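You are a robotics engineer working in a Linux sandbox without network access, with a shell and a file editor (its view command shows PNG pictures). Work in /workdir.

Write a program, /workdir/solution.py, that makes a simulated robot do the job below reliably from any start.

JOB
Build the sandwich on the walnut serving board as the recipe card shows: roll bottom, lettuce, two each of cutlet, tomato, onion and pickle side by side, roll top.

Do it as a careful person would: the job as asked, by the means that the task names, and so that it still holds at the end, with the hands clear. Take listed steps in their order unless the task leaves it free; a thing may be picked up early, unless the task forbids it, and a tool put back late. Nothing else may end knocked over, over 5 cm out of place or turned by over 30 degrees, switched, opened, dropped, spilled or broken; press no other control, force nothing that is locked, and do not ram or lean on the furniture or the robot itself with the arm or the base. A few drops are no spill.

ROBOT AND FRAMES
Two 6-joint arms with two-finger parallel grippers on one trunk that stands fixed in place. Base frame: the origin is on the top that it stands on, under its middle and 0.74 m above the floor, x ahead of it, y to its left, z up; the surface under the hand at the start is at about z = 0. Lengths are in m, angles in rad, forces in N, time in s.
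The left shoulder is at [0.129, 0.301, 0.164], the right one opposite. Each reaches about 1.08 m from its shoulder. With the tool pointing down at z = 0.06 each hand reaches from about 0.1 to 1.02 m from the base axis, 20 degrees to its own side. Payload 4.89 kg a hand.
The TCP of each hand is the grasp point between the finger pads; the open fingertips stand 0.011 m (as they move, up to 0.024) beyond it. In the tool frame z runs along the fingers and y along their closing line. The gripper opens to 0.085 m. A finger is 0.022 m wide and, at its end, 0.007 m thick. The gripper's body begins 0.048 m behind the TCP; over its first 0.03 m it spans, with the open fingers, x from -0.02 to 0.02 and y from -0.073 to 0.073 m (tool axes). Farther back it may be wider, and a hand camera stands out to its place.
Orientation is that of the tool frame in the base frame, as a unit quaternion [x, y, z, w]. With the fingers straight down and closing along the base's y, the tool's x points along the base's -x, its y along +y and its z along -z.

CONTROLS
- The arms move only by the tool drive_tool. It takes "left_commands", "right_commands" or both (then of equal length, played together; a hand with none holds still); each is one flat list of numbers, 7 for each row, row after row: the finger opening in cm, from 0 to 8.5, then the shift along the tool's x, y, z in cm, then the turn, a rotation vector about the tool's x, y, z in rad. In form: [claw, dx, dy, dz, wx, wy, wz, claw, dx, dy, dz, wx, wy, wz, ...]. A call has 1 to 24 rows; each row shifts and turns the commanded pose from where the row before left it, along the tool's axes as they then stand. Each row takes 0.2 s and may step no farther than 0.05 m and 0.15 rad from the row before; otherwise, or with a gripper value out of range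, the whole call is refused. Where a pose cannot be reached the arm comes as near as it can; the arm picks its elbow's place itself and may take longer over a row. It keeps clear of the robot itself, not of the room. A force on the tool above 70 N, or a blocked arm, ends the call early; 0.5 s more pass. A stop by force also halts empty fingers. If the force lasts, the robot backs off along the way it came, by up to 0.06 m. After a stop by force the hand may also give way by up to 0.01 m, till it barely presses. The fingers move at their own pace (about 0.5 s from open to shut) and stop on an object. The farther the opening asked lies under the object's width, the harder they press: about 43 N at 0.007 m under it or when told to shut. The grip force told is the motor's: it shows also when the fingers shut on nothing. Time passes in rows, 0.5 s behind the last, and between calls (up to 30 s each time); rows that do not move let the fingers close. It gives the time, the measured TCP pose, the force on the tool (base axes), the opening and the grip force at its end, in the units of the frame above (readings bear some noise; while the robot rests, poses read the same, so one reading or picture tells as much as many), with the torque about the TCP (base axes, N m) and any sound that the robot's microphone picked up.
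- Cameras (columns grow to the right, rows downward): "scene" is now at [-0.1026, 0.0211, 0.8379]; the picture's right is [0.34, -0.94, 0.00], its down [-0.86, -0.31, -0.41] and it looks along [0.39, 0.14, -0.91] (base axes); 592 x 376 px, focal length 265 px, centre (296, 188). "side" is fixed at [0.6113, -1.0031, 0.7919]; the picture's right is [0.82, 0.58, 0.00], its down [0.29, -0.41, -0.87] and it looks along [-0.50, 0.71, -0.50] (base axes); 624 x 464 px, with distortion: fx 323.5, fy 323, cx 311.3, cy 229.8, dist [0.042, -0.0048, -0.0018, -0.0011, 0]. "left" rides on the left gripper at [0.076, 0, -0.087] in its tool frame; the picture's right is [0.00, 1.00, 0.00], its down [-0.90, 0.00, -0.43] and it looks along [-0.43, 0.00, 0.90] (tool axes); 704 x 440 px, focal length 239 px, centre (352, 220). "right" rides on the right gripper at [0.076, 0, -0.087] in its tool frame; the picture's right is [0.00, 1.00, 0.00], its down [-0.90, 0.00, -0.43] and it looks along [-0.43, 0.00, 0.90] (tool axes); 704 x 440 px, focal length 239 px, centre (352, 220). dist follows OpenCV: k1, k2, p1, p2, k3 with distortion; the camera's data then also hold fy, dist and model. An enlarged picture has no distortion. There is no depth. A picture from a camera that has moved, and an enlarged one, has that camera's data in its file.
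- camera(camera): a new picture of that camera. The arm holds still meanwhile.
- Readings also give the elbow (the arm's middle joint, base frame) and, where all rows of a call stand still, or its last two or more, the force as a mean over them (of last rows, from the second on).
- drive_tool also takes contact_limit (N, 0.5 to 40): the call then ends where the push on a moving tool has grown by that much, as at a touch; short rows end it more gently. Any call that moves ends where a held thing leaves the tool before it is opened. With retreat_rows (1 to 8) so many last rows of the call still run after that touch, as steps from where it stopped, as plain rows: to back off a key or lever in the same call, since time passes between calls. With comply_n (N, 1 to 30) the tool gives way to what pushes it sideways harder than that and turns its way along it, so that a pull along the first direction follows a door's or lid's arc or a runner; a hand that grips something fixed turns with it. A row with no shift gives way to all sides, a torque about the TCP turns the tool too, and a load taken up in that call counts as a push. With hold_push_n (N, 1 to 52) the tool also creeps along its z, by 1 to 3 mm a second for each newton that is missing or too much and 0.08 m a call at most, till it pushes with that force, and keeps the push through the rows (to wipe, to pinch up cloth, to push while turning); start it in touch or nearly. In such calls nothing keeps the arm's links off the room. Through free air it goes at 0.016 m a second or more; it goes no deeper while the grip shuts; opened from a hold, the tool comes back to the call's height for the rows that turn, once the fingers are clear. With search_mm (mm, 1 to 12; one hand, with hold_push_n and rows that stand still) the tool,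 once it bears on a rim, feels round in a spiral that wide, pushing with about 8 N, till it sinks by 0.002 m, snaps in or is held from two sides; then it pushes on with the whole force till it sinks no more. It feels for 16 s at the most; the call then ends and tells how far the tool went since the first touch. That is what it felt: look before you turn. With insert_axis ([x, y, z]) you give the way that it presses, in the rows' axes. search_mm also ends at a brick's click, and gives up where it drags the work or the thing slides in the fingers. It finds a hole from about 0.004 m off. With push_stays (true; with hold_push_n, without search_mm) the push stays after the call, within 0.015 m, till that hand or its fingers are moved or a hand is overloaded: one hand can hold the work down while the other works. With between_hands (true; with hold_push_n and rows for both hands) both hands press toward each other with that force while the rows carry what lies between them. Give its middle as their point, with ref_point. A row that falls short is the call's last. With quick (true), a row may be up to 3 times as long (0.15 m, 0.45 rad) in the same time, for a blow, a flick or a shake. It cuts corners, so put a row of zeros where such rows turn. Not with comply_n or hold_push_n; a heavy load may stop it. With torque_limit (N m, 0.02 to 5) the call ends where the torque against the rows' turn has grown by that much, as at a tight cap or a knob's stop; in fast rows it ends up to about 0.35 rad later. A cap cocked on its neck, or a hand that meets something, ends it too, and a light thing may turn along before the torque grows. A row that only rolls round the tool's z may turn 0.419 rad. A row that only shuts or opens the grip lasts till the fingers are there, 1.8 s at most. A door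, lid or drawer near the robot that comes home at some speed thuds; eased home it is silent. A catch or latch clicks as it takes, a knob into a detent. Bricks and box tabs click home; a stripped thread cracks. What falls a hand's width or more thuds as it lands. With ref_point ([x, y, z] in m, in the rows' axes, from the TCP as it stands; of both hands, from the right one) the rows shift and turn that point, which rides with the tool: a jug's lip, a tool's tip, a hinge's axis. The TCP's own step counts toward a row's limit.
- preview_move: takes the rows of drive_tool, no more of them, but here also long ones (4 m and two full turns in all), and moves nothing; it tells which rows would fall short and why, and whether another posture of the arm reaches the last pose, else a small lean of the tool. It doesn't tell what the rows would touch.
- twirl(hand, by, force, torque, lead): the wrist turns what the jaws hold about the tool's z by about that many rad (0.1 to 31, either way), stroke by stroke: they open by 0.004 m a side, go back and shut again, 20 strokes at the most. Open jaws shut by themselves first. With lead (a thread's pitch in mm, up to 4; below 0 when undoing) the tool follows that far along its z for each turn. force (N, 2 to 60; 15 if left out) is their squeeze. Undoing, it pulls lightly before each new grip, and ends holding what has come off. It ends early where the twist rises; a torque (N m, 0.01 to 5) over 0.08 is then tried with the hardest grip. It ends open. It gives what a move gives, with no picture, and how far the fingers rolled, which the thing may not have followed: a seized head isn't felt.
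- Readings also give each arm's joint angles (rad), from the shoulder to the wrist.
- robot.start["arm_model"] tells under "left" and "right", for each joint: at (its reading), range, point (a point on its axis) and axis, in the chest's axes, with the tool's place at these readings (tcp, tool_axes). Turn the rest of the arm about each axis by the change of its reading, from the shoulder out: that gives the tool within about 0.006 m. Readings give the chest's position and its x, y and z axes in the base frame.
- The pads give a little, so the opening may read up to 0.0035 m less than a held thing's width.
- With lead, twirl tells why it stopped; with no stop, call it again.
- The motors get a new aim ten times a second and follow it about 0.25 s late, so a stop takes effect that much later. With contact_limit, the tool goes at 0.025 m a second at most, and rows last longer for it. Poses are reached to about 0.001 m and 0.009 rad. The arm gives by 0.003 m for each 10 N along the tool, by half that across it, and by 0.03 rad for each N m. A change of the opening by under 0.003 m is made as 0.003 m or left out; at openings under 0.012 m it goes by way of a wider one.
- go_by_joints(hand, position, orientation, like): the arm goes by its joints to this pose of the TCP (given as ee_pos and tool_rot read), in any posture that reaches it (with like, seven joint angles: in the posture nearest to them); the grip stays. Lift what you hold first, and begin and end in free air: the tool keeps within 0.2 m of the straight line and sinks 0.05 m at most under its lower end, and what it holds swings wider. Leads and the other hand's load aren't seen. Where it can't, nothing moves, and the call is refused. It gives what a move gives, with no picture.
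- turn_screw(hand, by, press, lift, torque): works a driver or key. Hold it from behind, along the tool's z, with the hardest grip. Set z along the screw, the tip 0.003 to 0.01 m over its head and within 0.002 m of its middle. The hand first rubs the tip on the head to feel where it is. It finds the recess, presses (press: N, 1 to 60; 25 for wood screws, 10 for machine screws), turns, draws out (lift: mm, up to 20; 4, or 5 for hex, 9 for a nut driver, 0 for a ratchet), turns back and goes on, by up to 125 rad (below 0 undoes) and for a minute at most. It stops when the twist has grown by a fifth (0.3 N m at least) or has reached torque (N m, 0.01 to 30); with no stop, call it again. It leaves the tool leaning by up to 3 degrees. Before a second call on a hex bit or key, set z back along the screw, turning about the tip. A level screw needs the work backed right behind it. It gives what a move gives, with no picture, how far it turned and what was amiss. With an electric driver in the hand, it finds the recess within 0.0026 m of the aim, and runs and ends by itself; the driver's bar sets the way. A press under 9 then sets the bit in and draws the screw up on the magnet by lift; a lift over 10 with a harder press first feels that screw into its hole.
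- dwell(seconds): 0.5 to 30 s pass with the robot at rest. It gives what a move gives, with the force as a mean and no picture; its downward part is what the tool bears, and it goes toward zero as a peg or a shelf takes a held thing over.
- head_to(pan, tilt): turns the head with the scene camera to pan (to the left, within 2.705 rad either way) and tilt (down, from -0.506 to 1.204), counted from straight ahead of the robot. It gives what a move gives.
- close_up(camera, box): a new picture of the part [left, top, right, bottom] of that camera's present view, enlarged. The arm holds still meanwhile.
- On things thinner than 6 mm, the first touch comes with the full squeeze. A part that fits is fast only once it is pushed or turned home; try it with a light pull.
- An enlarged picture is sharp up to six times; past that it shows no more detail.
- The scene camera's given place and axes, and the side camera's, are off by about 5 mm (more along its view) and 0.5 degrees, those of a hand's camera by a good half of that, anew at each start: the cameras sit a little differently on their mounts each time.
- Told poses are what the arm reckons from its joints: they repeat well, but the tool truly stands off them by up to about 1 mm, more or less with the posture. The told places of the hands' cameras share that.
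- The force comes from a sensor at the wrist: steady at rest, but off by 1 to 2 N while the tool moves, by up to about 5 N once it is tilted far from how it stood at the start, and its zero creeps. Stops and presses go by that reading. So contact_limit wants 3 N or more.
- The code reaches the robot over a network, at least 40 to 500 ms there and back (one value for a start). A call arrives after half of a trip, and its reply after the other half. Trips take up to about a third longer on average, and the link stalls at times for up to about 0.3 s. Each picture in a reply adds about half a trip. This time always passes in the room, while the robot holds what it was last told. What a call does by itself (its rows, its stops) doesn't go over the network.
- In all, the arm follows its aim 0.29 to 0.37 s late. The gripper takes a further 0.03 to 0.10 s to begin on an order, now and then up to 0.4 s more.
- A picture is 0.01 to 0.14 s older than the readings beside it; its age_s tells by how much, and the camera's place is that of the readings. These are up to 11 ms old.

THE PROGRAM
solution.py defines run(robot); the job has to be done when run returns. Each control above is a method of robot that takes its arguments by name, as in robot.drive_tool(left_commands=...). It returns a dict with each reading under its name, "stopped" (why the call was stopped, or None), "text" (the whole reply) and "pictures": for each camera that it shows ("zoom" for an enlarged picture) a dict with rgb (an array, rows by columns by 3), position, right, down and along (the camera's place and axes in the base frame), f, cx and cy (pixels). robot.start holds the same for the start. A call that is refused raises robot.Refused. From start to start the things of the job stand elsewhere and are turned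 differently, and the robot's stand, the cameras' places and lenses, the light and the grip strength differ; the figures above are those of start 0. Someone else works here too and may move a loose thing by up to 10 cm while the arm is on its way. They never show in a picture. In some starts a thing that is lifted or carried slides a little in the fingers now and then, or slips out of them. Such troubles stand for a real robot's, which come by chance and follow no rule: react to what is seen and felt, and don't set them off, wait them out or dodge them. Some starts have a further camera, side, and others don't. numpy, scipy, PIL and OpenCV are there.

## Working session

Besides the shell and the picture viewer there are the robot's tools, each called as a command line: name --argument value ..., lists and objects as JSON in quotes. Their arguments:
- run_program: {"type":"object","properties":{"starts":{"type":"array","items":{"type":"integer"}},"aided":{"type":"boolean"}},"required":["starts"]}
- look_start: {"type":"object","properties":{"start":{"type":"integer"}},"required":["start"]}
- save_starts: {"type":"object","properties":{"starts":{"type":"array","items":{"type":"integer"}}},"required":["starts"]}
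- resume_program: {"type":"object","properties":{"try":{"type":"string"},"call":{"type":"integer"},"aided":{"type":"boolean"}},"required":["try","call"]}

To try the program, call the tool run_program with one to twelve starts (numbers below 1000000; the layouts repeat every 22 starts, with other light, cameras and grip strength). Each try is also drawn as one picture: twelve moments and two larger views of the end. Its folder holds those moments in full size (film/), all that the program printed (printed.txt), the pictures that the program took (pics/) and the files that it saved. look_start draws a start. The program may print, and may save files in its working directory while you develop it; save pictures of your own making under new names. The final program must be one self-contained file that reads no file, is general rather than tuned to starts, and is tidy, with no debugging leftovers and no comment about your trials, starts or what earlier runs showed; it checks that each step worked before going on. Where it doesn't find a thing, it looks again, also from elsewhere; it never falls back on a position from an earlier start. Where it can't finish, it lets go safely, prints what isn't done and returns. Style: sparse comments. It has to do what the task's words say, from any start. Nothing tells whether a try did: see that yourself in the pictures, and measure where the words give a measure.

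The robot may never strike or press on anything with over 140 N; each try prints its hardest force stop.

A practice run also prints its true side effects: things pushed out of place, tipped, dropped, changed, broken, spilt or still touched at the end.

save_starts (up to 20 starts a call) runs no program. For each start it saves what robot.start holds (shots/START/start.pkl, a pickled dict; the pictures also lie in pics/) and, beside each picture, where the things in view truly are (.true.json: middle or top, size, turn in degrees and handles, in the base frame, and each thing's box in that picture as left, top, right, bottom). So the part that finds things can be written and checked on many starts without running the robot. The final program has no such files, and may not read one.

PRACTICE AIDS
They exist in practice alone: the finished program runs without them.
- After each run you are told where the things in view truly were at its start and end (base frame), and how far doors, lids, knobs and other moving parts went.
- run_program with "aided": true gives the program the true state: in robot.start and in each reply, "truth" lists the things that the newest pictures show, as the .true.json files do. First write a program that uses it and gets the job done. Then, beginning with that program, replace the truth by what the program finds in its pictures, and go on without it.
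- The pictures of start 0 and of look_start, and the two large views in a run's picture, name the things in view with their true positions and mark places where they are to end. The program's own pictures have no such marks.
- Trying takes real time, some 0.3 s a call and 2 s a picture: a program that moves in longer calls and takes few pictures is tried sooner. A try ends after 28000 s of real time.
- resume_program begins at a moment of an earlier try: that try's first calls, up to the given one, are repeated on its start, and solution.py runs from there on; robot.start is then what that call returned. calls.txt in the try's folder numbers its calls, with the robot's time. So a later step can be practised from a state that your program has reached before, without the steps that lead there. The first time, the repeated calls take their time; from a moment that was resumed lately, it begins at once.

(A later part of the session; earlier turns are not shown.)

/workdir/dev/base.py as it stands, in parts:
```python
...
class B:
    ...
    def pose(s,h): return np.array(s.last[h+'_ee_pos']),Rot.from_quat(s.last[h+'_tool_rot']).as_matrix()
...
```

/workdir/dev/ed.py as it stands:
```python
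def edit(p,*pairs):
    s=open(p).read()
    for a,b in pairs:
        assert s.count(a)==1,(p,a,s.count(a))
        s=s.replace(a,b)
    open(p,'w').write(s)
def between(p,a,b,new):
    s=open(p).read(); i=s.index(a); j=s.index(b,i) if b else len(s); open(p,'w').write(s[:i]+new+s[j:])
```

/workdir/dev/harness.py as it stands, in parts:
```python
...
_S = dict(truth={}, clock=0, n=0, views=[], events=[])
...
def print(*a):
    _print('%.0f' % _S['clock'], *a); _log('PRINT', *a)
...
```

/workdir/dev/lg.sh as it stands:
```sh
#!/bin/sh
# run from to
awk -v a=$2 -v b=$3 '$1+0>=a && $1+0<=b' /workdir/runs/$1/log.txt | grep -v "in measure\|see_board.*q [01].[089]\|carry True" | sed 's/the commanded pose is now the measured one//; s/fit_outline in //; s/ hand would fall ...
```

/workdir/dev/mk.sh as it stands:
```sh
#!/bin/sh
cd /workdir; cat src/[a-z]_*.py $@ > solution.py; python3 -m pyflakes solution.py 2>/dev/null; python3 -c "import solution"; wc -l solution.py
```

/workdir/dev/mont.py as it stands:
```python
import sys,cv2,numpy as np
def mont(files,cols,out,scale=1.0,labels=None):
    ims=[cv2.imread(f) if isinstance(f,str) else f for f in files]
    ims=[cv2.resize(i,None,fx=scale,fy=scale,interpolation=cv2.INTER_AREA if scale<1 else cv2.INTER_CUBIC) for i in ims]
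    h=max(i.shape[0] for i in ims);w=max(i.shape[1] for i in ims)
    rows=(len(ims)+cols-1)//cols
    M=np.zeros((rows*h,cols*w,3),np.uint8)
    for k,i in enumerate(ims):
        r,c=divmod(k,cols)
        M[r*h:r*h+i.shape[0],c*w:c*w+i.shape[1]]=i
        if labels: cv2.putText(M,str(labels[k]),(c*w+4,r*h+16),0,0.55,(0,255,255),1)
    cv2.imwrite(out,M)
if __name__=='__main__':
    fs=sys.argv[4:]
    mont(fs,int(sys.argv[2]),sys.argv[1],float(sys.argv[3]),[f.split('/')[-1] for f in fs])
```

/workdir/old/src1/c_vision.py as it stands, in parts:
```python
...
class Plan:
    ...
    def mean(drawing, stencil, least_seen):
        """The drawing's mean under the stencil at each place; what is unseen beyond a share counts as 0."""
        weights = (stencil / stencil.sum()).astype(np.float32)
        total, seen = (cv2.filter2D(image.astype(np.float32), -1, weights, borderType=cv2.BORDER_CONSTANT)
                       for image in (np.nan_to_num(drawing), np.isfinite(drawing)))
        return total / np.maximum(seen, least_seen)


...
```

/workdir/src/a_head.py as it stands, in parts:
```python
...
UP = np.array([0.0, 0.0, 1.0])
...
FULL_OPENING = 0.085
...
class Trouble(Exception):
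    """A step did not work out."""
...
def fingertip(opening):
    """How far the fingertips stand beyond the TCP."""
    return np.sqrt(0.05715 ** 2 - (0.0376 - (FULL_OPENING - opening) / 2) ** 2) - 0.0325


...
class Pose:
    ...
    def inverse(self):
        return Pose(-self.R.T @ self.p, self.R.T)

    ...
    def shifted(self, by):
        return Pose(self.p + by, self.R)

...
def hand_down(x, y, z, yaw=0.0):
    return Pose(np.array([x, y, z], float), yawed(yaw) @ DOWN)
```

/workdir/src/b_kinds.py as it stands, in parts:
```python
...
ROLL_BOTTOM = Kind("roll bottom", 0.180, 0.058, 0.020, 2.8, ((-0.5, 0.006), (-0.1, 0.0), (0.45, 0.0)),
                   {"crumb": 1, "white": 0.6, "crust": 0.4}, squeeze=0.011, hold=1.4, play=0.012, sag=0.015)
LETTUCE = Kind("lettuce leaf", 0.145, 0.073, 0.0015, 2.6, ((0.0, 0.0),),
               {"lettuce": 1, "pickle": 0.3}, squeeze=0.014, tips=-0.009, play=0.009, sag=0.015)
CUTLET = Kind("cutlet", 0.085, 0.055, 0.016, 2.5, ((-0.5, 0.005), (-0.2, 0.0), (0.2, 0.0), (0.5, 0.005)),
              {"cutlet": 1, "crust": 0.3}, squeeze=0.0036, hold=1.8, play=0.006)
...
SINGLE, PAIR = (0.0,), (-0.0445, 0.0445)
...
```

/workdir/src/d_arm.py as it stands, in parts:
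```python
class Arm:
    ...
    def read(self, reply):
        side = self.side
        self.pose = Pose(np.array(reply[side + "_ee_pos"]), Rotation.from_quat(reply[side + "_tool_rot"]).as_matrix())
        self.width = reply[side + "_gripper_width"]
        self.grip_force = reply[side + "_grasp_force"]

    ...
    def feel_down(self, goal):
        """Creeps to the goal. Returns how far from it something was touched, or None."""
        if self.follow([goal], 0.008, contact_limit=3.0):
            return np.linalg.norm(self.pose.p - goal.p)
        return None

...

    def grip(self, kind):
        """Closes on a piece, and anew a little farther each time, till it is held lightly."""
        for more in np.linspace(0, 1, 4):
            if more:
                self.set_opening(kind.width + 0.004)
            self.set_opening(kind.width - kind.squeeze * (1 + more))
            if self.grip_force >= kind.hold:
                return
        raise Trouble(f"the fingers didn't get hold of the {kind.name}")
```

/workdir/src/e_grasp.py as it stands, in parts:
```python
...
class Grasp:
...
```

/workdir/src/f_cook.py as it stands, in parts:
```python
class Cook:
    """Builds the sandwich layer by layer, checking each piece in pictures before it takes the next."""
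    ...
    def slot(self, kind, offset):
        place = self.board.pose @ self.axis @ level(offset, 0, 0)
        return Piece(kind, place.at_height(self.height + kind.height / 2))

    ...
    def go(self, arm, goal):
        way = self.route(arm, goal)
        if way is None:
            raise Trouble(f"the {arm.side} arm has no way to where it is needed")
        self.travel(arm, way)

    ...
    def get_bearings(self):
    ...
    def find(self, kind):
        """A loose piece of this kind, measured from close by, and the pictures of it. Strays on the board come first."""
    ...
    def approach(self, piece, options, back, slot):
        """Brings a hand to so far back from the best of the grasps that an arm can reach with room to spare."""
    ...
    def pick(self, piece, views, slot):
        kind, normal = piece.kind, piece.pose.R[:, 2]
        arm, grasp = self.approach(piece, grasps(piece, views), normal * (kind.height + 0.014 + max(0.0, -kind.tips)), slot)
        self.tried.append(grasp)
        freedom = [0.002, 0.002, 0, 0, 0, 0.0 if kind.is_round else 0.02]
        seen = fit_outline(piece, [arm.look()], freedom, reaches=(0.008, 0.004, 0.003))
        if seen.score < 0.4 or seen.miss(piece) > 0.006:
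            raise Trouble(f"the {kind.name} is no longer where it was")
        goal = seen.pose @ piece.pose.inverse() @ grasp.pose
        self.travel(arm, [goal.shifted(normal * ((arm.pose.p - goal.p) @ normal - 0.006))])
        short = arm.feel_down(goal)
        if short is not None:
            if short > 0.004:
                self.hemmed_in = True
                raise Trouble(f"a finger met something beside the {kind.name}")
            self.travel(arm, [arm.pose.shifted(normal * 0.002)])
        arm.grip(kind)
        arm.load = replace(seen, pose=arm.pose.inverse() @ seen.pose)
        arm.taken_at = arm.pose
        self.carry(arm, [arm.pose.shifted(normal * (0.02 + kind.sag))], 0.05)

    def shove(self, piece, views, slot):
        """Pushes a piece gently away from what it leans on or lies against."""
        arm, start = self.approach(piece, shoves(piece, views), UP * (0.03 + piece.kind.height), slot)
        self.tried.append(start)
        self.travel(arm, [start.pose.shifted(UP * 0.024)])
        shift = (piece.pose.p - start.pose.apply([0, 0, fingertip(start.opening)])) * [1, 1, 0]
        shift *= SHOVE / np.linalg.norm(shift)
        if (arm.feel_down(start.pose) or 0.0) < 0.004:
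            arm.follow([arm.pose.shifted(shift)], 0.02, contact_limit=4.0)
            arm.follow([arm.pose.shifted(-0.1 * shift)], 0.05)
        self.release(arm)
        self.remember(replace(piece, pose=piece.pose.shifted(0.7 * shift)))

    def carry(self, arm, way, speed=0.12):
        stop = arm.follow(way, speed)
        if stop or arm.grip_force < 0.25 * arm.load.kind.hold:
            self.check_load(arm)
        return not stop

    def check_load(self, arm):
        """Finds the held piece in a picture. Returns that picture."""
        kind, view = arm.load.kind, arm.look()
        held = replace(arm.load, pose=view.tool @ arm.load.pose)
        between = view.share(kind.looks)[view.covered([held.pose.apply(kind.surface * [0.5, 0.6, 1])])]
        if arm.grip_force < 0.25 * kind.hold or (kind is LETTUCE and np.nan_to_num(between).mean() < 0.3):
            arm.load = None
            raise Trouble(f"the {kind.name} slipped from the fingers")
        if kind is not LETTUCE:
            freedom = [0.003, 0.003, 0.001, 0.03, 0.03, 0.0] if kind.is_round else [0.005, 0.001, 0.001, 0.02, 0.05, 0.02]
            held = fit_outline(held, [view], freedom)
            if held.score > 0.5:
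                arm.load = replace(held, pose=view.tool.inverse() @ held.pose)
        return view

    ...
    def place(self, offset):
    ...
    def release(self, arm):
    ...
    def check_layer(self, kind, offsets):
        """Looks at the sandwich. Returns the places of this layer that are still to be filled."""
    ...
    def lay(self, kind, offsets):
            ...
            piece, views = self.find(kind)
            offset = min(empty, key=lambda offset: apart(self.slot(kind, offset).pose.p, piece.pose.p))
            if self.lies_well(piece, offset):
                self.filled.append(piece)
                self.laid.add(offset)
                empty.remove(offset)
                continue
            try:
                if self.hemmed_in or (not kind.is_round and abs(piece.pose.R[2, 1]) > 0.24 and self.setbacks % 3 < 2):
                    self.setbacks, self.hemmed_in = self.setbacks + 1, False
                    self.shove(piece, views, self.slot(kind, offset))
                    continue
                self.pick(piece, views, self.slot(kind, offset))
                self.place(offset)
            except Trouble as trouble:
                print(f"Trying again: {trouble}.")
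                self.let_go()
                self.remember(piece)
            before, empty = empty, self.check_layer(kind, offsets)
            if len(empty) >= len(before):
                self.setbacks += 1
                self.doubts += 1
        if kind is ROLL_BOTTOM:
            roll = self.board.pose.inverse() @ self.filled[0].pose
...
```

run_program --starts '[5]' --aided true

```text
start 5: the program ran to its end; ended at 228 s after 112 calls; force stops 1, the hardest at 81 N; side effects: none; picture: runs/016_start5/film.png
truly, at the start (base frame, m): roll bottom middle [0.228, 0.632, 0.01], turned -125.0 degrees; lettuce leaf middle [0.523, -0.107, 0.019], its own corners [[0.512, -0.043, 0.017], [0.482, -0.155, 0.018], [0.535, -0.169, 0.018], [0.566, -0.058, 0.017]], 100% lying open; fried cutlet middle [0.203, 0.328, 0.015], turned -65.0 degrees; fried cutlet middle [0.38, 0.338, 0.021], turned -8.0 degrees; tomato slice middle [0.149, -0.188, 0.005], turned -154.0 degrees; tomato slice middle [0.118, -0.053, 0.005], turned 3.0 degrees; red onion slice middle [0.333, -0.186, 0.011], turned -16.0 degrees; red onion slice middle [0.468, 0.122, 0.005], turned -106.0 degrees; pickle chip middle [0.345, -0.03, 0.011], turned -104.0 degrees; pickle chip middle [0.245, 0.152, 0.005], turned -5.0 degrees; roll top middle [0.381, 0.461, 0.013], turned -2.0 degrees; walnut serving board middle [0.35, 0.15, 0.008], turned -90.0 degrees; recipe card middle [0.634, 0.204, 0.133], turned -92.0 degrees; white prep mat middle [0.305, -0.138, 0.003], turned -95.0 degrees; small draining rack middle [0.332, 0.359, 0.007], turned -94.0 degrees
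truly, at the end (base frame, m): roll bottom middle [0.228, 0.632, 0.01], turned -125.0 degrees; lettuce leaf middle [0.393, 0.649, 0.001], its own corners [[0.38, 0.713, 0.001], [0.352, 0.6, 0.001], [0.405, 0.587, 0.002], [0.435, 0.699, 0.001]], 100% lying open; fried cutlet middle [0.203, 0.328, 0.015], turned -65.0 degrees; fried cutlet middle [0.38, 0.338, 0.021], turned -8.0 degrees; tomato slice middle [0.149, -0.188, 0.005], turned -154.0 degrees; tomato slice middle [0.118, -0.053, 0.005], turned 3.0 degrees; red onion slice middle [0.333, -0.186, 0.011], turned -16.0 degrees; red onion slice middle [0.468, 0.122, 0.005], turned -106.0 degrees; pickle chip middle [0.345, -0.03, 0.011], turned -104.0 degrees; pickle chip middle [0.245, 0.152, 0.005], turned -5.0 degrees; roll top middle [0.381, 0.461, 0.013], turned -2.0 degrees; walnut serving board middle [0.35, 0.15, 0.008], turned -90.0 degrees; small draining rack middle [0.332, 0.359, 0.007], turned -94.0 degrees; pepperoni pizza slice middle [0.11, -0.965, 0.01], turned -4.0 degrees; basil pizza slice middle [0.26, -0.965, 0.01], turned 4.0 degrees
80 dropped, call 45
118 dropped, call 67
175 dropped, call 89
```

```bash
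cd /workdir; dev/lg.sh 016_start5 40 270 420
```

```text
  45.3    measure in inspect [8, 10] lettuce leaf [ 525. -106.   19.] yaw 75 tilt 0.0 q 0.96 | err [1.8 1.  0.1]
  45.3 pick call 27   
  49.9    approach left open 0.085 cost 0.00 tool tilt 0 twist -1.18 at [ 0.5248 -0.106   0.0284]
  49.9    pick [11] lettuce leaf [ 525. -106.   19.] yaw 75 tilt 0.0 q 0.98 | err [2.  1.3 0.1]
  55.4    feel_down touch None off [ 0.1  0.  -0.4]
  61.3    set_opening 0.0590 -> 0.0592 force 0.10 fz 0.6
  70.2    set_opening 0.0850 -> 0.0853 force 0.00 fz 0.3
  72.0 find call 38 lettuce leaf
  79.8    measure in inspect [15, 13] lettuce leaf [418. 647.   1.] yaw 82 tilt 0.0 q 0.84 | err [-0.1  2.4 -0.2]
  79.8 PRINT dropped, call 45
  86.7   STOP call 48 stopped in row 9 (left hand): the force on the tool changed by as much as was asked; the commanded pose now lies on the row's line, as far along as the tool got
  86.7    feel_down touch 3.3 off [-0.1 -0.1  3.3]
  86.7 tip z 0.00029242491121177043
  89.2 gather 0.0698 0.0685 2.4 [-0.4, 0.4, 4.3] tip z 6.225943214757321e-05
  91.6 gather 0.056600000000000004 0.0564 1.0 [-0.6, 0.9, 2.1] tip z -0.00018460021883850639
  98.2 gather 0.05 0.0496 0.9 [-0.1, 1.0, 1.4] tip z -0.00027343091496007804
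  98.2 view 16
  99.9   STOP call 53 stopped in row 4 (left hand): the held thing left the tool; 
  99.9 stopped in row 4 (left hand): the held thing left the tool; 
  99.9 view 17 0.0 [{'name': 'lettuce leaf', 'centre': [0.411, 0.645, 0.001], 'corners': [[0.421, 0.577, 0.001], [0.448, 0.699, 0.001], [0.392, 0.708, 0.002], [0.386, 0.575, 0.002]], 'top_z': 0.004, 'own_corners': [[0.392, 0.708, 0.002], [0.375, 0.593, 0.001], [0.429, 0.584, 0.002], [0.448, 0.699, 0.001]], 'lies_open': 1.0}]
 103.3 None
 103.3 view 18
 108.6   STOP call 58 stopped in row 5 (left hand): the force on the tool passed its limit at 81 N (the readings are from after the stop); 
 110.7    set_opening 0.0850 -> 0.0853 force 0.00 fz 0.2
 112.5 find call 60 lettuce leaf
 118.1    measure in inspect [22, 20] lettuce leaf [411. 648.   1.] yaw 82 tilt 0.0 q 0.84 | err [-0.7  2.2 -0.2]
 118.1 PRINT dropped, call 67
 124.8   STOP call 70 stopped in row 8 (left hand): the force on the tool changed by as much as was asked; the commanded pose now lies on the row's line, as far along as the tool got
 124.8    feel_down touch 3.3 off [ 0.1 -0.4  3.3]
 124.8 tip z 0.00029242491121177043
 127.3 gather 0.0702 0.068 0.8 [0.1, 0.4, 2.7] tip z 0.0003134927037912183
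 133.1 gather 0.0574 0.0573 0.2 [-0.4, 0.2, 2.7] tip z -8.134280681867945e-05
 140.5 gather 0.0446 0.044 1.0 [-0.3, 0.1, 3.7] tip z -0.00013175680280253302
 156.9 gather 0.035 0.034 0.1 [-0.2, 0.0, 3.3] tip z -0.00015438657795822236
 156.9 view 23
 159.5 None
 159.5 view 24 0.1 [{'name': 'lettuce leaf', 'centre': [0.393, 0.649, 0.001], 'corners': [[0.395, 0.58, 0.001], [0.432, 0.707, 0.002], [0.382, 0.713, 0.002], [0.36, 0.583, 0.002]], 'top_z': 0.003, 'own_corners': [[0.382, 0.713, 0.002], [0.351, 0.602, 0.001], [0.404, 0.586, 0.002], [0.437, 0.698, 0.001]], 'lies_open': 1.0}]
 162.8 None
 162.8 view 25
 167.4    set_opening 0.0850 -> 0.0853 force 0.00 fz 0.1
 169.2 find call 82 lettuce leaf
 174.7    measure in inspect [29, 27] lettuce leaf [393. 651.   1.] yaw 74 tilt 0.0 q 0.85 | err [-0.1  2.1 -0.2]
 174.7 PRINT dropped, call 89
 181.3   STOP call 92 stopped in row 9 (left hand): the force on the tool changed by as much as was asked; the commanded pose now lies on the row's line, as far along as the tool got
 181.3    feel_down touch 5.3 off [ 0.3 -0.3  5.3]
 181.3 tip z 0.0004130320293949767
 183.8 gather 0.0704 0.0687 2.7 [-0.6, -0.4, 5.9] tip z 0.00022224994959445937
 186.4 gather 0.057800000000000004 0.0575 1.1 [0.8, 1.1, 4.7] tip z -3.553696651262955e-05
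 194.2 gather 0.045200000000000004 0.0444 0.6 [-0.9, -1.3, 5.8] tip z -0.0004686377652314694
 202.0 gather 0.032600000000000004 0.0323 0.4 [-0.7, -0.4, 3.7] tip z -0.00023177669858416572
 209.9 gather 0.02 0.02 0.5 [-0.5, -0.5, 4.3] tip z -0.00042198608622154993
 209.9 view 30
 212.4 None
 212.4 view 31 0.1 [{'name': 'lettuce leaf', 'centre': [0.393, 0.649, 0.063], 'corners': [[0.39, 0.578, 0.06], [0.426, 0.706, 0.061], [0.39, 0.715, 0.061], [0.363, 0.583, 0.062]], 'top_z': 0.078, 'own_corners': [[0.384, 0.708, 0.056], [0.358, 0.601, 0.057], [0.404, 0.591, 0.056], [0.427, 0.698, 0.056]], 'lies_open': 0.7}]
 215.7 None
 215.7 view 32
 220.3    set_opening 0.0850 -> 0.0853 force 0.10 fz 0.5
 222.1 find call 105 lettuce leaf
 227.4    measure in inspect [36, 34] lettuce leaf [393. 651.   1.] yaw 76 tilt 0.0 q 0.85 | err [-0.4  1.9 -0.2]
 227.4 real 312 cpu 12 calls 112
```

```bash
cd /workdir; python3 dev/lib.py 016_start5 16 17 23 24 30 31 32 34 36
```

```text
(no output)
```

View /workdir/dev/m1.png

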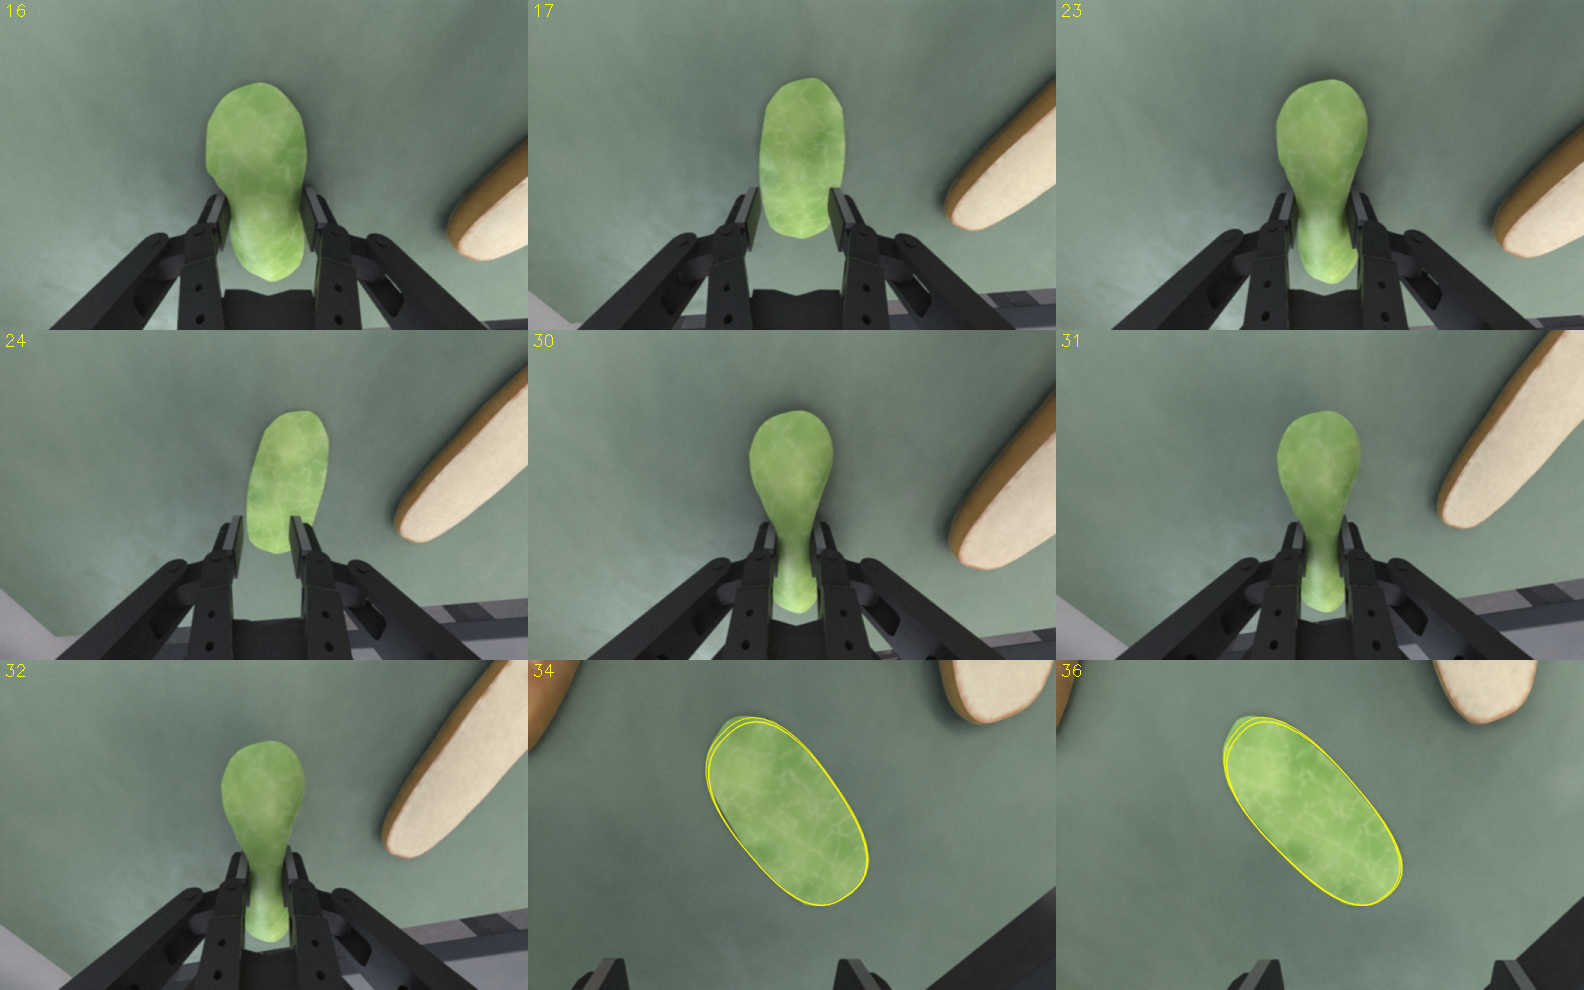

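```bash
cd /workdir; cat > /tmp/e.py <<'EOF'
exec(open('dev/ed.py').read())
edit('src/d_arm.py',('''    def grip(self, kind):''','''    def slide_shut(self, opening):
        """Closes the fingers with their tips sliding over what they stand on."""
        openings, rows = np.linspace(self.opening, opening, 13), []
        for wide, narrow in zip(openings, openings[1:]):
            for rise in (fingertip(narrow) - fingertip(wide), 0.0):
                rows += [float(narrow * 100), 0.0, 0.0, float(-rise * 100), 0.0, 0.0, 0.0]
        self.opening = opening
        self.read(self.robot.drive_tool(**{self.side + "_commands": rows}, hold_push_n=4.0))

    def grip(self, kind):'''))
edit('src/f_cook.py',('''        arm.grip(kind)
        arm.load = replace(seen, pose=arm.pose.inverse() @ seen.pose)
        arm.taken_at = arm.pose
        self.carry(arm, [arm.pose.shifted(normal * (0.02 + kind.sag))], 0.05)
''','''        arm.grip(kind)
        self.lift(arm, seen)

    def gather(self, leaf, slot):
        """Takes a leaf that lies too flat for its edges to be gripped by pushing it together into a fold."""
        options = [Grasp(leaf.pose @ hand_down(0, 0, fingertip(FULL_OPENING) - 0.005, flip), FULL_OPENING, 0.0)
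                   for flip in (0, np.pi)]
        arm, grasp = self.approach(leaf, options, UP * 0.015, slot)
        if not 0.001 < (arm.feel_down(grasp.pose) or 0.0) < 0.008:
            raise Trouble(f"the fingers found no footing beside the {leaf.kind.name}")
        arm.slide_shut(0.019)
        self.lift(arm, leaf)

    def lift(self, arm, piece):
        arm.load = replace(piece, pose=arm.pose.inverse() @ piece.pose)
        arm.taken_at = arm.pose
        self.carry(arm, [arm.pose.shifted(piece.pose.R[:, 2] * (0.02 + piece.kind.sag))], 0.05)
'''),
("np.nan_to_num(between).mean() < 0.3)","np.mean(between > 0.5) < 0.2)"))
between('src/f_cook.py','''            try:
                if self.hemmed_in or''','''            except Trouble as trouble:
                print(f"Trying''','''            try:
                slot, hemmed_in, self.hemmed_in = self.slot(kind, offset), self.hemmed_in, False
                if kind is LETTUCE and (hemmed_in or piece.pose.p[2] < 0.01):
                    self.gather(piece, slot)
                elif hemmed_in or (not kind.is_round and abs(piece.pose.R[2, 1]) > 0.24 and self.setbacks % 3 < 2):
                    self.setbacks += 1
                    self.shove(piece, views, slot)
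                    continue
                else:
                    self.pick(piece, views, slot)
                self.place(offset)
''')
edit('dev/harness.py',("'shove'","'shove', 'gather'"))
EOF
python3 /tmp/e.py
cat > dev/exp2.py <<'EOF'

def _exp(robot):
    cook = Cook(robot); cook.get_bearings()
    cook.lay(ROLL_BOTTOM, SINGLE)
    piece, views = cook.find(LETTUCE)
    cook.pick(piece, views, cook.slot(LETTUCE, 0.0)); arm = cook.arm
    b = cook.board.pose.p
    xy = {15: (0.42, 0.64), 0: (0.22, 0.10)}.get(round(b[1] * 100), (0.22, b[1]))
    if _S['truth'] and robot.start['clock'] == 0 and int(robot.start['left_ee_pos'][0] * 1e4) % 2: xy = (b[0] - 0.05, b[1] + 0.02)
    print('drop at', xy)
    cook.go(arm, Pose(np.array([*xy, 0.09]), arm.pose.R)); cook.release(arm)
    cook.check_layer(LETTUCE, SINGLE)
    cook.lay(LETTUCE, SINGLE)
    cook.lay(CUTLET, PAIR)
_real_run = _exp
EOF
dev/mk.sh dev/harness.py dev/exp2.py; rm -f log.txt
```

```text
1376 solution.py
```

run_program --starts '[5,0,1,2,8,13]' --aided true

```text
start 5: the program ran to its end; ended at 342 s after 242 calls; force stops 0; side effects: none; picture: runs/017_start5/film.png
truly, at the start (base frame, m): roll bottom middle [0.228, 0.632, 0.01], turned -125.0 degrees; lettuce leaf middle [0.523, -0.107, 0.019], its own corners [[0.512, -0.043, 0.017], [0.482, -0.155, 0.018], [0.535, -0.169, 0.018], [0.566, -0.058, 0.017]], 100% lying open; fried cutlet middle [0.203, 0.328, 0.015], turned -65.0 degrees; fried cutlet middle [0.38, 0.338, 0.021], turned -8.0 degrees; tomato slice middle [0.149, -0.188, 0.005], turned -154.0 degrees; tomato slice middle [0.118, -0.053, 0.005], turned 3.0 degrees; red onion slice middle [0.333, -0.186, 0.011], turned -16.0 degrees; red onion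 slice middle [0.468, 0.122, 0.005], turned -106.0 degrees; pickle chip middle [0.345, -0.03, 0.011], turned -104.0 degrees; pickle chip middle [0.245, 0.152, 0.005], turned -5.0 degrees; roll top middle [0.381, 0.461, 0.013], turned -2.0 degrees; walnut serving board middle [0.35, 0.15, 0.008], turned -90.0 degrees; recipe card middle [0.634, 0.204, 0.133], turned -92.0 degrees; white prep mat middle [0.305, -0.138, 0.003], turned -95.0 degrees; small draining rack middle [0.332, 0.359, 0.007], turned -94.0 degrees
truly, at the end (base frame, m): roll bottom middle [0.351, 0.152, 0.026], turned -90.0 degrees; lettuce leaf middle [0.352, 0.152, 0.037], its own corners [[0.323, 0.211, 0.038], [0.325, 0.095, 0.037], [0.38, 0.095, 0.038], [0.38, 0.211, 0.037]], 100% lying open; fried cutlet middle [0.353, 0.198, 0.045], turned -179.0 degrees; fried cutlet middle [0.352, 0.109, 0.045], turned 1.0 degrees; tomato slice middle [0.149, -0.188, 0.005], turned -154.0 degrees; tomato slice middle [0.118, -0.053, 0.005], turned 3.0 degrees; red onion slice middle [0.333, -0.186, 0.011], turned -16.0 degrees; red onion slice middle [0.468, 0.122, 0.005], turned -106.0 degrees; pickle chip middle [0.345, -0.03, 0.011], turned -104.0 degrees; pickle chip middle [0.245, 0.152, 0.005], turned -5.0 degrees; roll top middle [0.381, 0.461, 0.013], turned -2.0 degrees; walnut serving board middle [0.35, 0.15, 0.008], turned -90.0 degrees; recipe card middle [0.634, 0.204, 0.133], turned -92.0 degrees; small draining rack middle [0.332, 0.359, 0.007], turned -94.0 degrees; upturned relish dish middle [0.523, -0.107, 0.01], turned -105.0 degrees; white prep mat middle [0.305, -0.138, 0.003], turned -95.0 degrees
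110 drop at (0.42, 0.64)

start 0: the program ran to its end; ended at 297 s after 150 calls; force stops 0; side effects: none; picture: runs/017_start0/film.png
truly, at the start (base frame, m): roll bottom middle [0.234, 0.619, 0.01], turned 155.0 degrees; lettuce leaf middle [0.49, -0.094, 0.019], its own corners [[0.472, -0.031, 0.017], [0.453, -0.145, 0.018], [0.507, -0.154, 0.018], [0.528, -0.041, 0.017]], 100% lying open; fried cutlet middle [0.281, 0.338, 0.021], turned 57.0 degrees; fried cutlet middle [0.426, 0.305, 0.02], turned -169.0 degrees; tomato slice middle [0.461, 0.036, 0.005], turned -88.0 degrees; tomato slice middle [0.201, 0.169, 0.005], turned -114.0 degrees; red onion slice middle [0.135, 0.019, 0.005], turned 156.0 degrees; red onion slice middle [0.284, -0.033, 0.011], turned 64.0 degrees; pickle chip middle [0.118, -0.171, 0.005], turned -162.0 degrees; pickle chip middle [0.451, -0.323, 0.005], turned -21.0 degrees; roll top middle [0.315, 0.486, 0.013], turned 5.0 degrees; walnut serving board middle [0.338, 0.142, 0.008], turned -88.0 degrees; recipe card middle [0.646, 0.134, 0.133], turned -89.0 degrees; white prep mat middle [0.3, -0.122, 0.003], turned -88.0 degrees; small draining rack middle [0.349, 0.347, 0.007], turned -88.0 degrees
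truly, at the end (base frame, m): roll bottom middle [0.338, 0.143, 0.026], turned 92.0 degrees; lettuce leaf middle [0.338, 0.146, 0.037], its own corners [[0.309, 0.205, 0.038], [0.311, 0.089, 0.037], [0.365, 0.089, 0.037], [0.366, 0.205, 0.037]], 100% lying open; fried cutlet middle [0.337, 0.188, 0.045], turned 1.0 degrees; fried cutlet middle [0.338, 0.1, 0.045], turned -175.0 degrees; tomato slice middle [0.461, 0.036, 0.005], turned -88.0 degrees; tomato slice middle [0.214, 0.187, 0.005], turned -101.0 degrees; red onion slice middle [0.135, 0.019, 0.005], turned 156.0 degrees; red onion slice middle [0.284, -0.033, 0.011], turned 64.0 degrees; pickle chip middle [0.118, -0.171, 0.005], turned -162.0 degrees; pickle chip middle [0.451, -0.323, 0.005], turned -21.0 degrees; roll top middle [0.315, 0.486, 0.013], turned 5.0 degrees; walnut serving board middle [0.338, 0.142, 0.008], turned -88.0 degrees; recipe card middle [0.646, 0.134, 0.133], turned -89.0 degrees; small draining rack middle [0.349, 0.348, 0.007], turned -88.0 degrees; upturned relish dish middle [0.49, -0.094, 0.01], turned -100.0 degrees; white prep mat middle [0.3, -0.122, 0.003], turned -88.0 degrees
128 drop at (0.22, np.float64(0.14243145287841316))

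start 1: the program ran to its end; ended at 370 s after 240 calls; force stops 0; side effects: none; picture: runs/017_start1/film.png
truly, at the start (base frame, m): roll bottom middle [0.251, 0.513, 0.01], turned 2.0 degrees; lettuce leaf middle [0.487, -0.191, 0.019], its own corners [[0.481, -0.126, 0.017], [0.442, -0.235, 0.018], [0.493, -0.254, 0.018], [0.534, -0.145, 0.017]], 100% lying open; fried cutlet middle [0.212, 0.226, 0.021], turned -111.0 degrees; fried cutlet middle [0.478, 0.216, 0.008], turned 8.0 degrees; tomato slice middle [0.278, -0.277, 0.011], turned 179.0 degrees; tomato slice middle [0.195, 0.111, 0.005], turned 64.0 degrees; red onion slice middle [0.235, -0.385, 0.005], turned -167.0 degrees; red onion slice middle [0.492, 0.046, 0.005], turned -46.0 degrees; pickle chip middle [0.213, -0.008, 0.005], turned 140.0 degrees; pickle chip middle [0.341, -0.252, 0.011], turned -177.0 degrees; roll top middle [0.319, 0.385, 0.013], turned 4.0 degrees; walnut serving board middle [0.339, 0.043, 0.008], turned -94.0 degrees; upturned relish dish middle [0.487, -0.191, 0.01], turned -110.0 degrees; recipe card middle [0.65, 0.067, 0.133], turned -89.0 degrees; small draining rack middle [0.301, 0.264, 0.007], turned -88.0 degrees; white prep mat middle [0.29, -0.225, 0.003], turned -90.0 degrees
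truly, at the end (base frame, m): roll bottom middle [0.339, 0.044, 0.026]; lettuce leaf middle [0.22, 0.049, 0.007], its own corners [[0.212, 0.113, 0.011], [0.177, 0.005, 0.003], [0.227, -0.014, 0.01], [0.265, 0.095, 0.001]], 100% lying open; fried cutlet middle [0.212, 0.226, 0.021], turned -111.0 degrees; fried cutlet middle [0.478, 0.216, 0.008], turned 8.0 degrees; tomato slice middle [0.278, -0.277, 0.011], turned 179.0 degrees; tomato slice middle [0.195, 0.111, 0.005], turned 64.0 degrees; red onion slice middle [0.235, -0.385, 0.005], turned -167.0 degrees; red onion slice middle [0.492, 0.046, 0.005], turned -46.0 degrees; pickle chip middle [0.213, -0.008, 0.005], turned 140.0 degrees; pickle chip middle [0.341, -0.252, 0.011], turned -177.0 degrees; roll top middle [0.319, 0.385, 0.013], turned 4.0 degrees; walnut serving board middle [0.339, 0.043, 0.008], turned -94.0 degrees; recipe card middle [0.65, 0.067, 0.133], turned -89.0 degrees; upturned relish dish middle [0.487, -0.191, 0.01], turned -110.0 degrees; small draining rack middle [0.301, 0.264, 0.007], turned -88.0 degrees; white prep mat middle [0.29, -0.225, 0.003], turned -90.0 degrees
118 drop at (0.22, np.float64(0.04204716634924751))
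151 Trying again: the fingers found no footing beside the lettuce leaf.
172 Trying again: the fingers found no footing beside the lettuce leaf.
192 Trying again: the fingers found no footing beside the lettuce leaf.
225 Trying again: the lettuce leaf slipped from the fingers.
260 Trying again: the lettuce leaf slipped from the fingers.
294 Trying again: the lettuce leaf slipped from the fingers.
325 Trying again: the lettuce leaf slipped from the fingers.
358 Trying again: the lettuce leaf slipped from the fingers.
Traceback (most recent call last):
  File "solution.py", line 1357, in run
    try: _real_run(_R)
         ~~~~~~~~~^^^^
  File "solution.py", line 1374, in _exp
    cook.lay(LETTUCE, SINGLE)
    ~~~~~~~~^^^^^^^^^^^^^^^^^
  File "solution.py", line 1221, in lay
    raise Trouble(f"the {kind.name} couldn't be laid")
<run_path>.Trouble: the lettuce leaf couldn't be laid

start 2: the program ran to its end; ended at 337 s after 242 calls; force stops 0; side effects: none; picture: runs/017_start2/film.png
truly, at the start (base frame, m): roll bottom middle [0.238, 0.543, 0.01], turned 16.0 degrees; lettuce leaf middle [0.461, -0.117, 0.019], its own corners [[0.42, -0.066, 0.017], [0.447, -0.179, 0.018], [0.501, -0.166, 0.018], [0.475, -0.053, 0.017]], 100% lying open; fried cutlet middle [0.166, 0.268, 0.015], turned 61.0 degrees; fried cutlet middle [0.341, 0.328, 0.021], turned -107.0 degrees; tomato slice middle [0.419, 0.03, 0.005], turned -109.0 degrees; tomato slice middle [0.126, 0.013, 0.005], turned 89.0 degrees; red onion slice middle [0.443, -0.308, 0.005], turned -176.0 degrees; red onion slice middle [0.315, -0.077, 0.011], turned 101.0 degrees; pickle chip middle [0.319, -0.365, 0.005], turned 53.0 degrees; pickle chip middle [0.064, -0.211,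 0.005], turned 74.0 degrees; roll top middle [0.307, 0.422, 0.013], turned -4.0 degrees; walnut serving board middle [0.3, 0.1, 0.008], turned -90.0 degrees; recipe card middle [0.61, 0.187, 0.133], turned -88.0 degrees; white prep mat middle [0.24, -0.175, 0.003], turned -90.0 degrees
truly, at the end (base frame, m): roll bottom middle [0.3, 0.094, 0.026], turned -106.0 degrees; lettuce leaf middle [0.205, 0.112, 0.012], its own corners [[0.164, 0.16, 0.001], [0.196, 0.049, 0.008], [0.246, 0.065, 0.025], [0.215, 0.176, 0.018]], 100% lying open; fried cutlet middle [0.166, 0.268, 0.015], turned 61.0 degrees; fried cutlet middle [0.341, 0.328, 0.021], turned -107.0 degrees; tomato slice middle [0.419, 0.03, 0.005], turned -109.0 degrees; tomato slice middle [0.126, 0.013, 0.005], turned 89.0 degrees; red onion slice middle [0.443, -0.308, 0.005], turned -176.0 degrees; red onion slice middle [0.315, -0.077, 0.011], turned 101.0 degrees; pickle chip middle [0.319, -0.365, 0.005], turned 53.0 degrees; pickle chip middle [0.064, -0.211, 0.005], turned 74.0 degrees; roll top middle [0.307, 0.422, 0.013], turned -4.0 degrees; walnut serving board middle [0.28, 0.096, 0.008], turned -88.0 degrees; upturned relish dish middle [0.461, -0.117, 0.01], turned -77.0 degrees; small draining rack middle [0.297, 0.306, 0.007], turned -92.0 degrees; white prep mat middle [0.24, -0.175, 0.003], turned -90.0 degrees; recipe card middle [0.61, 0.187, 0.133], turned -88.0 degrees
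110 drop at (np.float64(0.2477864381207724), np.float64(0.12112033626209166))
132 Trying again: a finger met something beside the lettuce leaf.
150 Trying again: the fingers found no footing beside the lettuce leaf.
175 Trying again: the lettuce leaf is no longer where it was.
201 Trying again: a finger met something beside the lettuce leaf.
231 Trying again: the fingers found no footing beside the lettuce leaf.
256 Trying again: the lettuce leaf is no longer where it was.
287 Trying again: the lettuce leaf slipped from the fingers.
326 Trying again: the lettuce leaf is no longer where it was.
Traceback (most recent call last):
  File "solution.py", line 1357, in run
    try: _real_run(_R)
         ~~~~~~~~~^^^^
  File "solution.py", line 1374, in _exp
    cook.lay(LETTUCE, SINGLE)
    ~~~~~~~~^^^^^^^^^^^^^^^^^
  File "solution.py", line 1221, in lay
    raise Trouble(f"the {kind.name} couldn't be laid")
<run_path>.Trouble: the lettuce leaf couldn't be laid

start 8: the program ran to its end; ended at 290 s after 201 calls; force stops 0; side effects: none; picture: runs/017_start8/film.png
truly, at the start (base frame, m): roll bottom middle [0.305, 0.554, 0.01], turned 112.0 degrees; lettuce leaf middle [0.46, -0.114, 0.019], its own corners [[0.436, -0.054, 0.017], [0.429, -0.169, 0.018], [0.483, -0.173, 0.018], [0.492, -0.057, 0.017]], 100% lying open; fried cutlet middle [0.285, 0.255, 0.021], turned -96.0 degrees; fried cutlet middle [0.395, 0.255, 0.021], turned -87.0 degrees; tomato slice middle [0.202, -0.154, 0.011], turned -119.0 degrees; tomato slice middle [0.462, 0.128, 0.005], turned 98.0 degrees; red onion slice middle [0.299, -0.415, 0.005], turned 50.0 degrees; red onion slice middle [0.408, -0.372, 0.005], turned -123.0 degrees; pickle chip middle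 [0.206, -0.059, 0.005], turned -48.0 degrees; pickle chip middle [0.306, -0.19, 0.011], turned 36.0 degrees; roll top middle [0.383, 0.385, 0.013], turned -178.0 degrees; walnut serving board middle [0.334, 0.07, 0.008], turned -91.0 degrees; recipe card middle [0.647, 0.117, 0.133], turned -95.0 degrees; small draining rack middle [0.34, 0.255, 0.007], turned -90.0 degrees
truly, at the end (base frame, m): roll bottom middle [0.334, 0.073, 0.026], turned 88.0 degrees; lettuce leaf middle [0.215, 0.075, 0.001], its own corners [[0.183, 0.132, 0.002], [0.193, 0.016, 0.001], [0.247, 0.021, 0.002], [0.239, 0.136, 0.001]], 100% lying open; fried cutlet middle [0.285, 0.255, 0.021], turned -96.0 degrees; fried cutlet middle [0.395, 0.255, 0.021], turned -87.0 degrees; tomato slice middle [0.202, -0.154, 0.011], turned -119.0 degrees; tomato slice middle [0.462, 0.128, 0.005], turned 98.0 degrees; red onion slice middle [0.299, -0.415, 0.005], turned 50.0 degrees; red onion slice middle [0.408, -0.372, 0.005], turned -123.0 degrees; pickle chip middle [0.206, -0.059, 0.005], turned -48.0 degrees; pickle chip middle [0.306, -0.19, 0.011], turned 36.0 degrees; roll top middle [0.383, 0.385, 0.013], turned -178.0 degrees; walnut serving board middle [0.334, 0.07, 0.008], turned -91.0 degrees; upturned relish dish middle [0.46, -0.114, 0.01], turned -94.0 degrees; small draining rack middle [0.34, 0.255, 0.007], turned -90.0 degrees; recipe card middle [0.647, 0.117, 0.133], turned -95.0 degrees; white prep mat middle [0.246, -0.241, 0.003], turned -73.0 degrees
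114 drop at (0.22, np.float64(0.07037844369058968))
144 Trying again: the fingers found no footing beside the lettuce leaf.
162 Trying again: the fingers found no footing beside the lettuce leaf.
182 Trying again: the fingers found no footing beside the lettuce leaf.
203 Trying again: the fingers found no footing beside the lettuce leaf.
226 Trying again: the fingers found no footing beside the lettuce leaf.
244 Trying again: the fingers found no footing beside the lettuce leaf.
263 Trying again: the fingers found no footing beside the lettuce leaf.
283 Trying again: the fingers found no footing beside the lettuce leaf.
Traceback (most recent call last):
  File "solution.py", line 1357, in run
    try: _real_run(_R)
         ~~~~~~~~~^^^^
  File "solution.py", line 1374, in _exp
    cook.lay(LETTUCE, SINGLE)
    ~~~~~~~~^^^^^^^^^^^^^^^^^
  File "solution.py", line 1221, in lay
    raise Trouble(f"the {kind.name} couldn't be laid")
<run_path>.Trouble: the lettuce leaf couldn't be laid

start 13: the program ran to its end; ended at 242 s after 157 calls; force stops 0; side effects: none; picture: runs/017_start13/film.png
truly, at the start (base frame, m): roll bottom middle [0.318, 0.54, 0.01], turned -49.0 degrees; lettuce leaf middle [0.452, -0.192, 0.019], its own corners [[0.413, -0.14, 0.017], [0.437, -0.253, 0.018], [0.491, -0.242, 0.018], [0.468, -0.128, 0.017]], 100% lying open; fried cutlet middle [0.23, 0.247, 0.008], turned -64.0 degrees; fried cutlet middle [0.431, 0.223, 0.021], turned 179.0 degrees; tomato slice middle [0.239, -0.263, 0.011], turned -83.0 degrees; tomato slice middle [0.355, -0.213, 0.011], turned -32.0 degrees; red onion slice middle [0.138, -0.214, 0.005], turned -113.0 degrees; red onion slice middle [0.148, 0.001, 0.005], turned -161.0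 degrees; pickle chip middle [0.452, -0.323, 0.005], turned 49.0 degrees; pickle chip middle [0.261, -0.34, 0.01], turned 104.0 degrees; roll top middle [0.371, 0.379, 0.013], turned 11.0 degrees; walnut serving board middle [0.344, 0.037, 0.008], turned -85.0 degrees; recipe card middle [0.628, -0.056, 0.133], turned -86.0 degrees; small draining rack middle [0.387, 0.261, 0.007], turned -98.0 degrees; white prep mat middle [0.29, -0.225, 0.003], turned -90.0 degrees
truly, at the end (base frame, m): roll bottom middle [0.344, 0.037, 0.026], turned -85.0 degrees; lettuce leaf middle [0.344, 0.035, 0.037], its own corners [[0.309, 0.091, 0.038], [0.323, -0.024, 0.037], [0.378, -0.018, 0.038], [0.365, 0.097, 0.037]], 100% lying open; fried cutlet middle [0.339, 0.081, 0.045], turned -174.0 degrees; fried cutlet middle [0.348, -0.007, 0.045], turned -173.0 degrees; tomato slice middle [0.239, -0.263, 0.011], turned -83.0 degrees; tomato slice middle [0.355, -0.213, 0.011], turned -32.0 degrees; red onion slice middle [0.138, -0.214, 0.005], turned -113.0 degrees; red onion slice middle [0.148, 0.001, 0.005], turned -161.0 degrees; pickle chip middle [0.452, -0.323, 0.005], turned 49.0 degrees; pickle chip middle [0.261, -0.34, 0.01], turned 104.0 degrees; roll top middle [0.371, 0.379, 0.013], turned 11.0 degrees; walnut serving board middle [0.344, 0.037, 0.008], turned -85.0 degrees; recipe card middle [0.628, -0.056, 0.133], turned -86.0 degrees; small draining rack middle [0.387, 0.261, 0.007], turned -98.0 degrees; upturned relish dish middle [0.453, -0.192, 0.01], turned -79.0 degrees; white prep mat middle [0.29, -0.225, 0.003], turned -90.0 degrees
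112 drop at (0.22, np.float64(0.037314732417683176))
```

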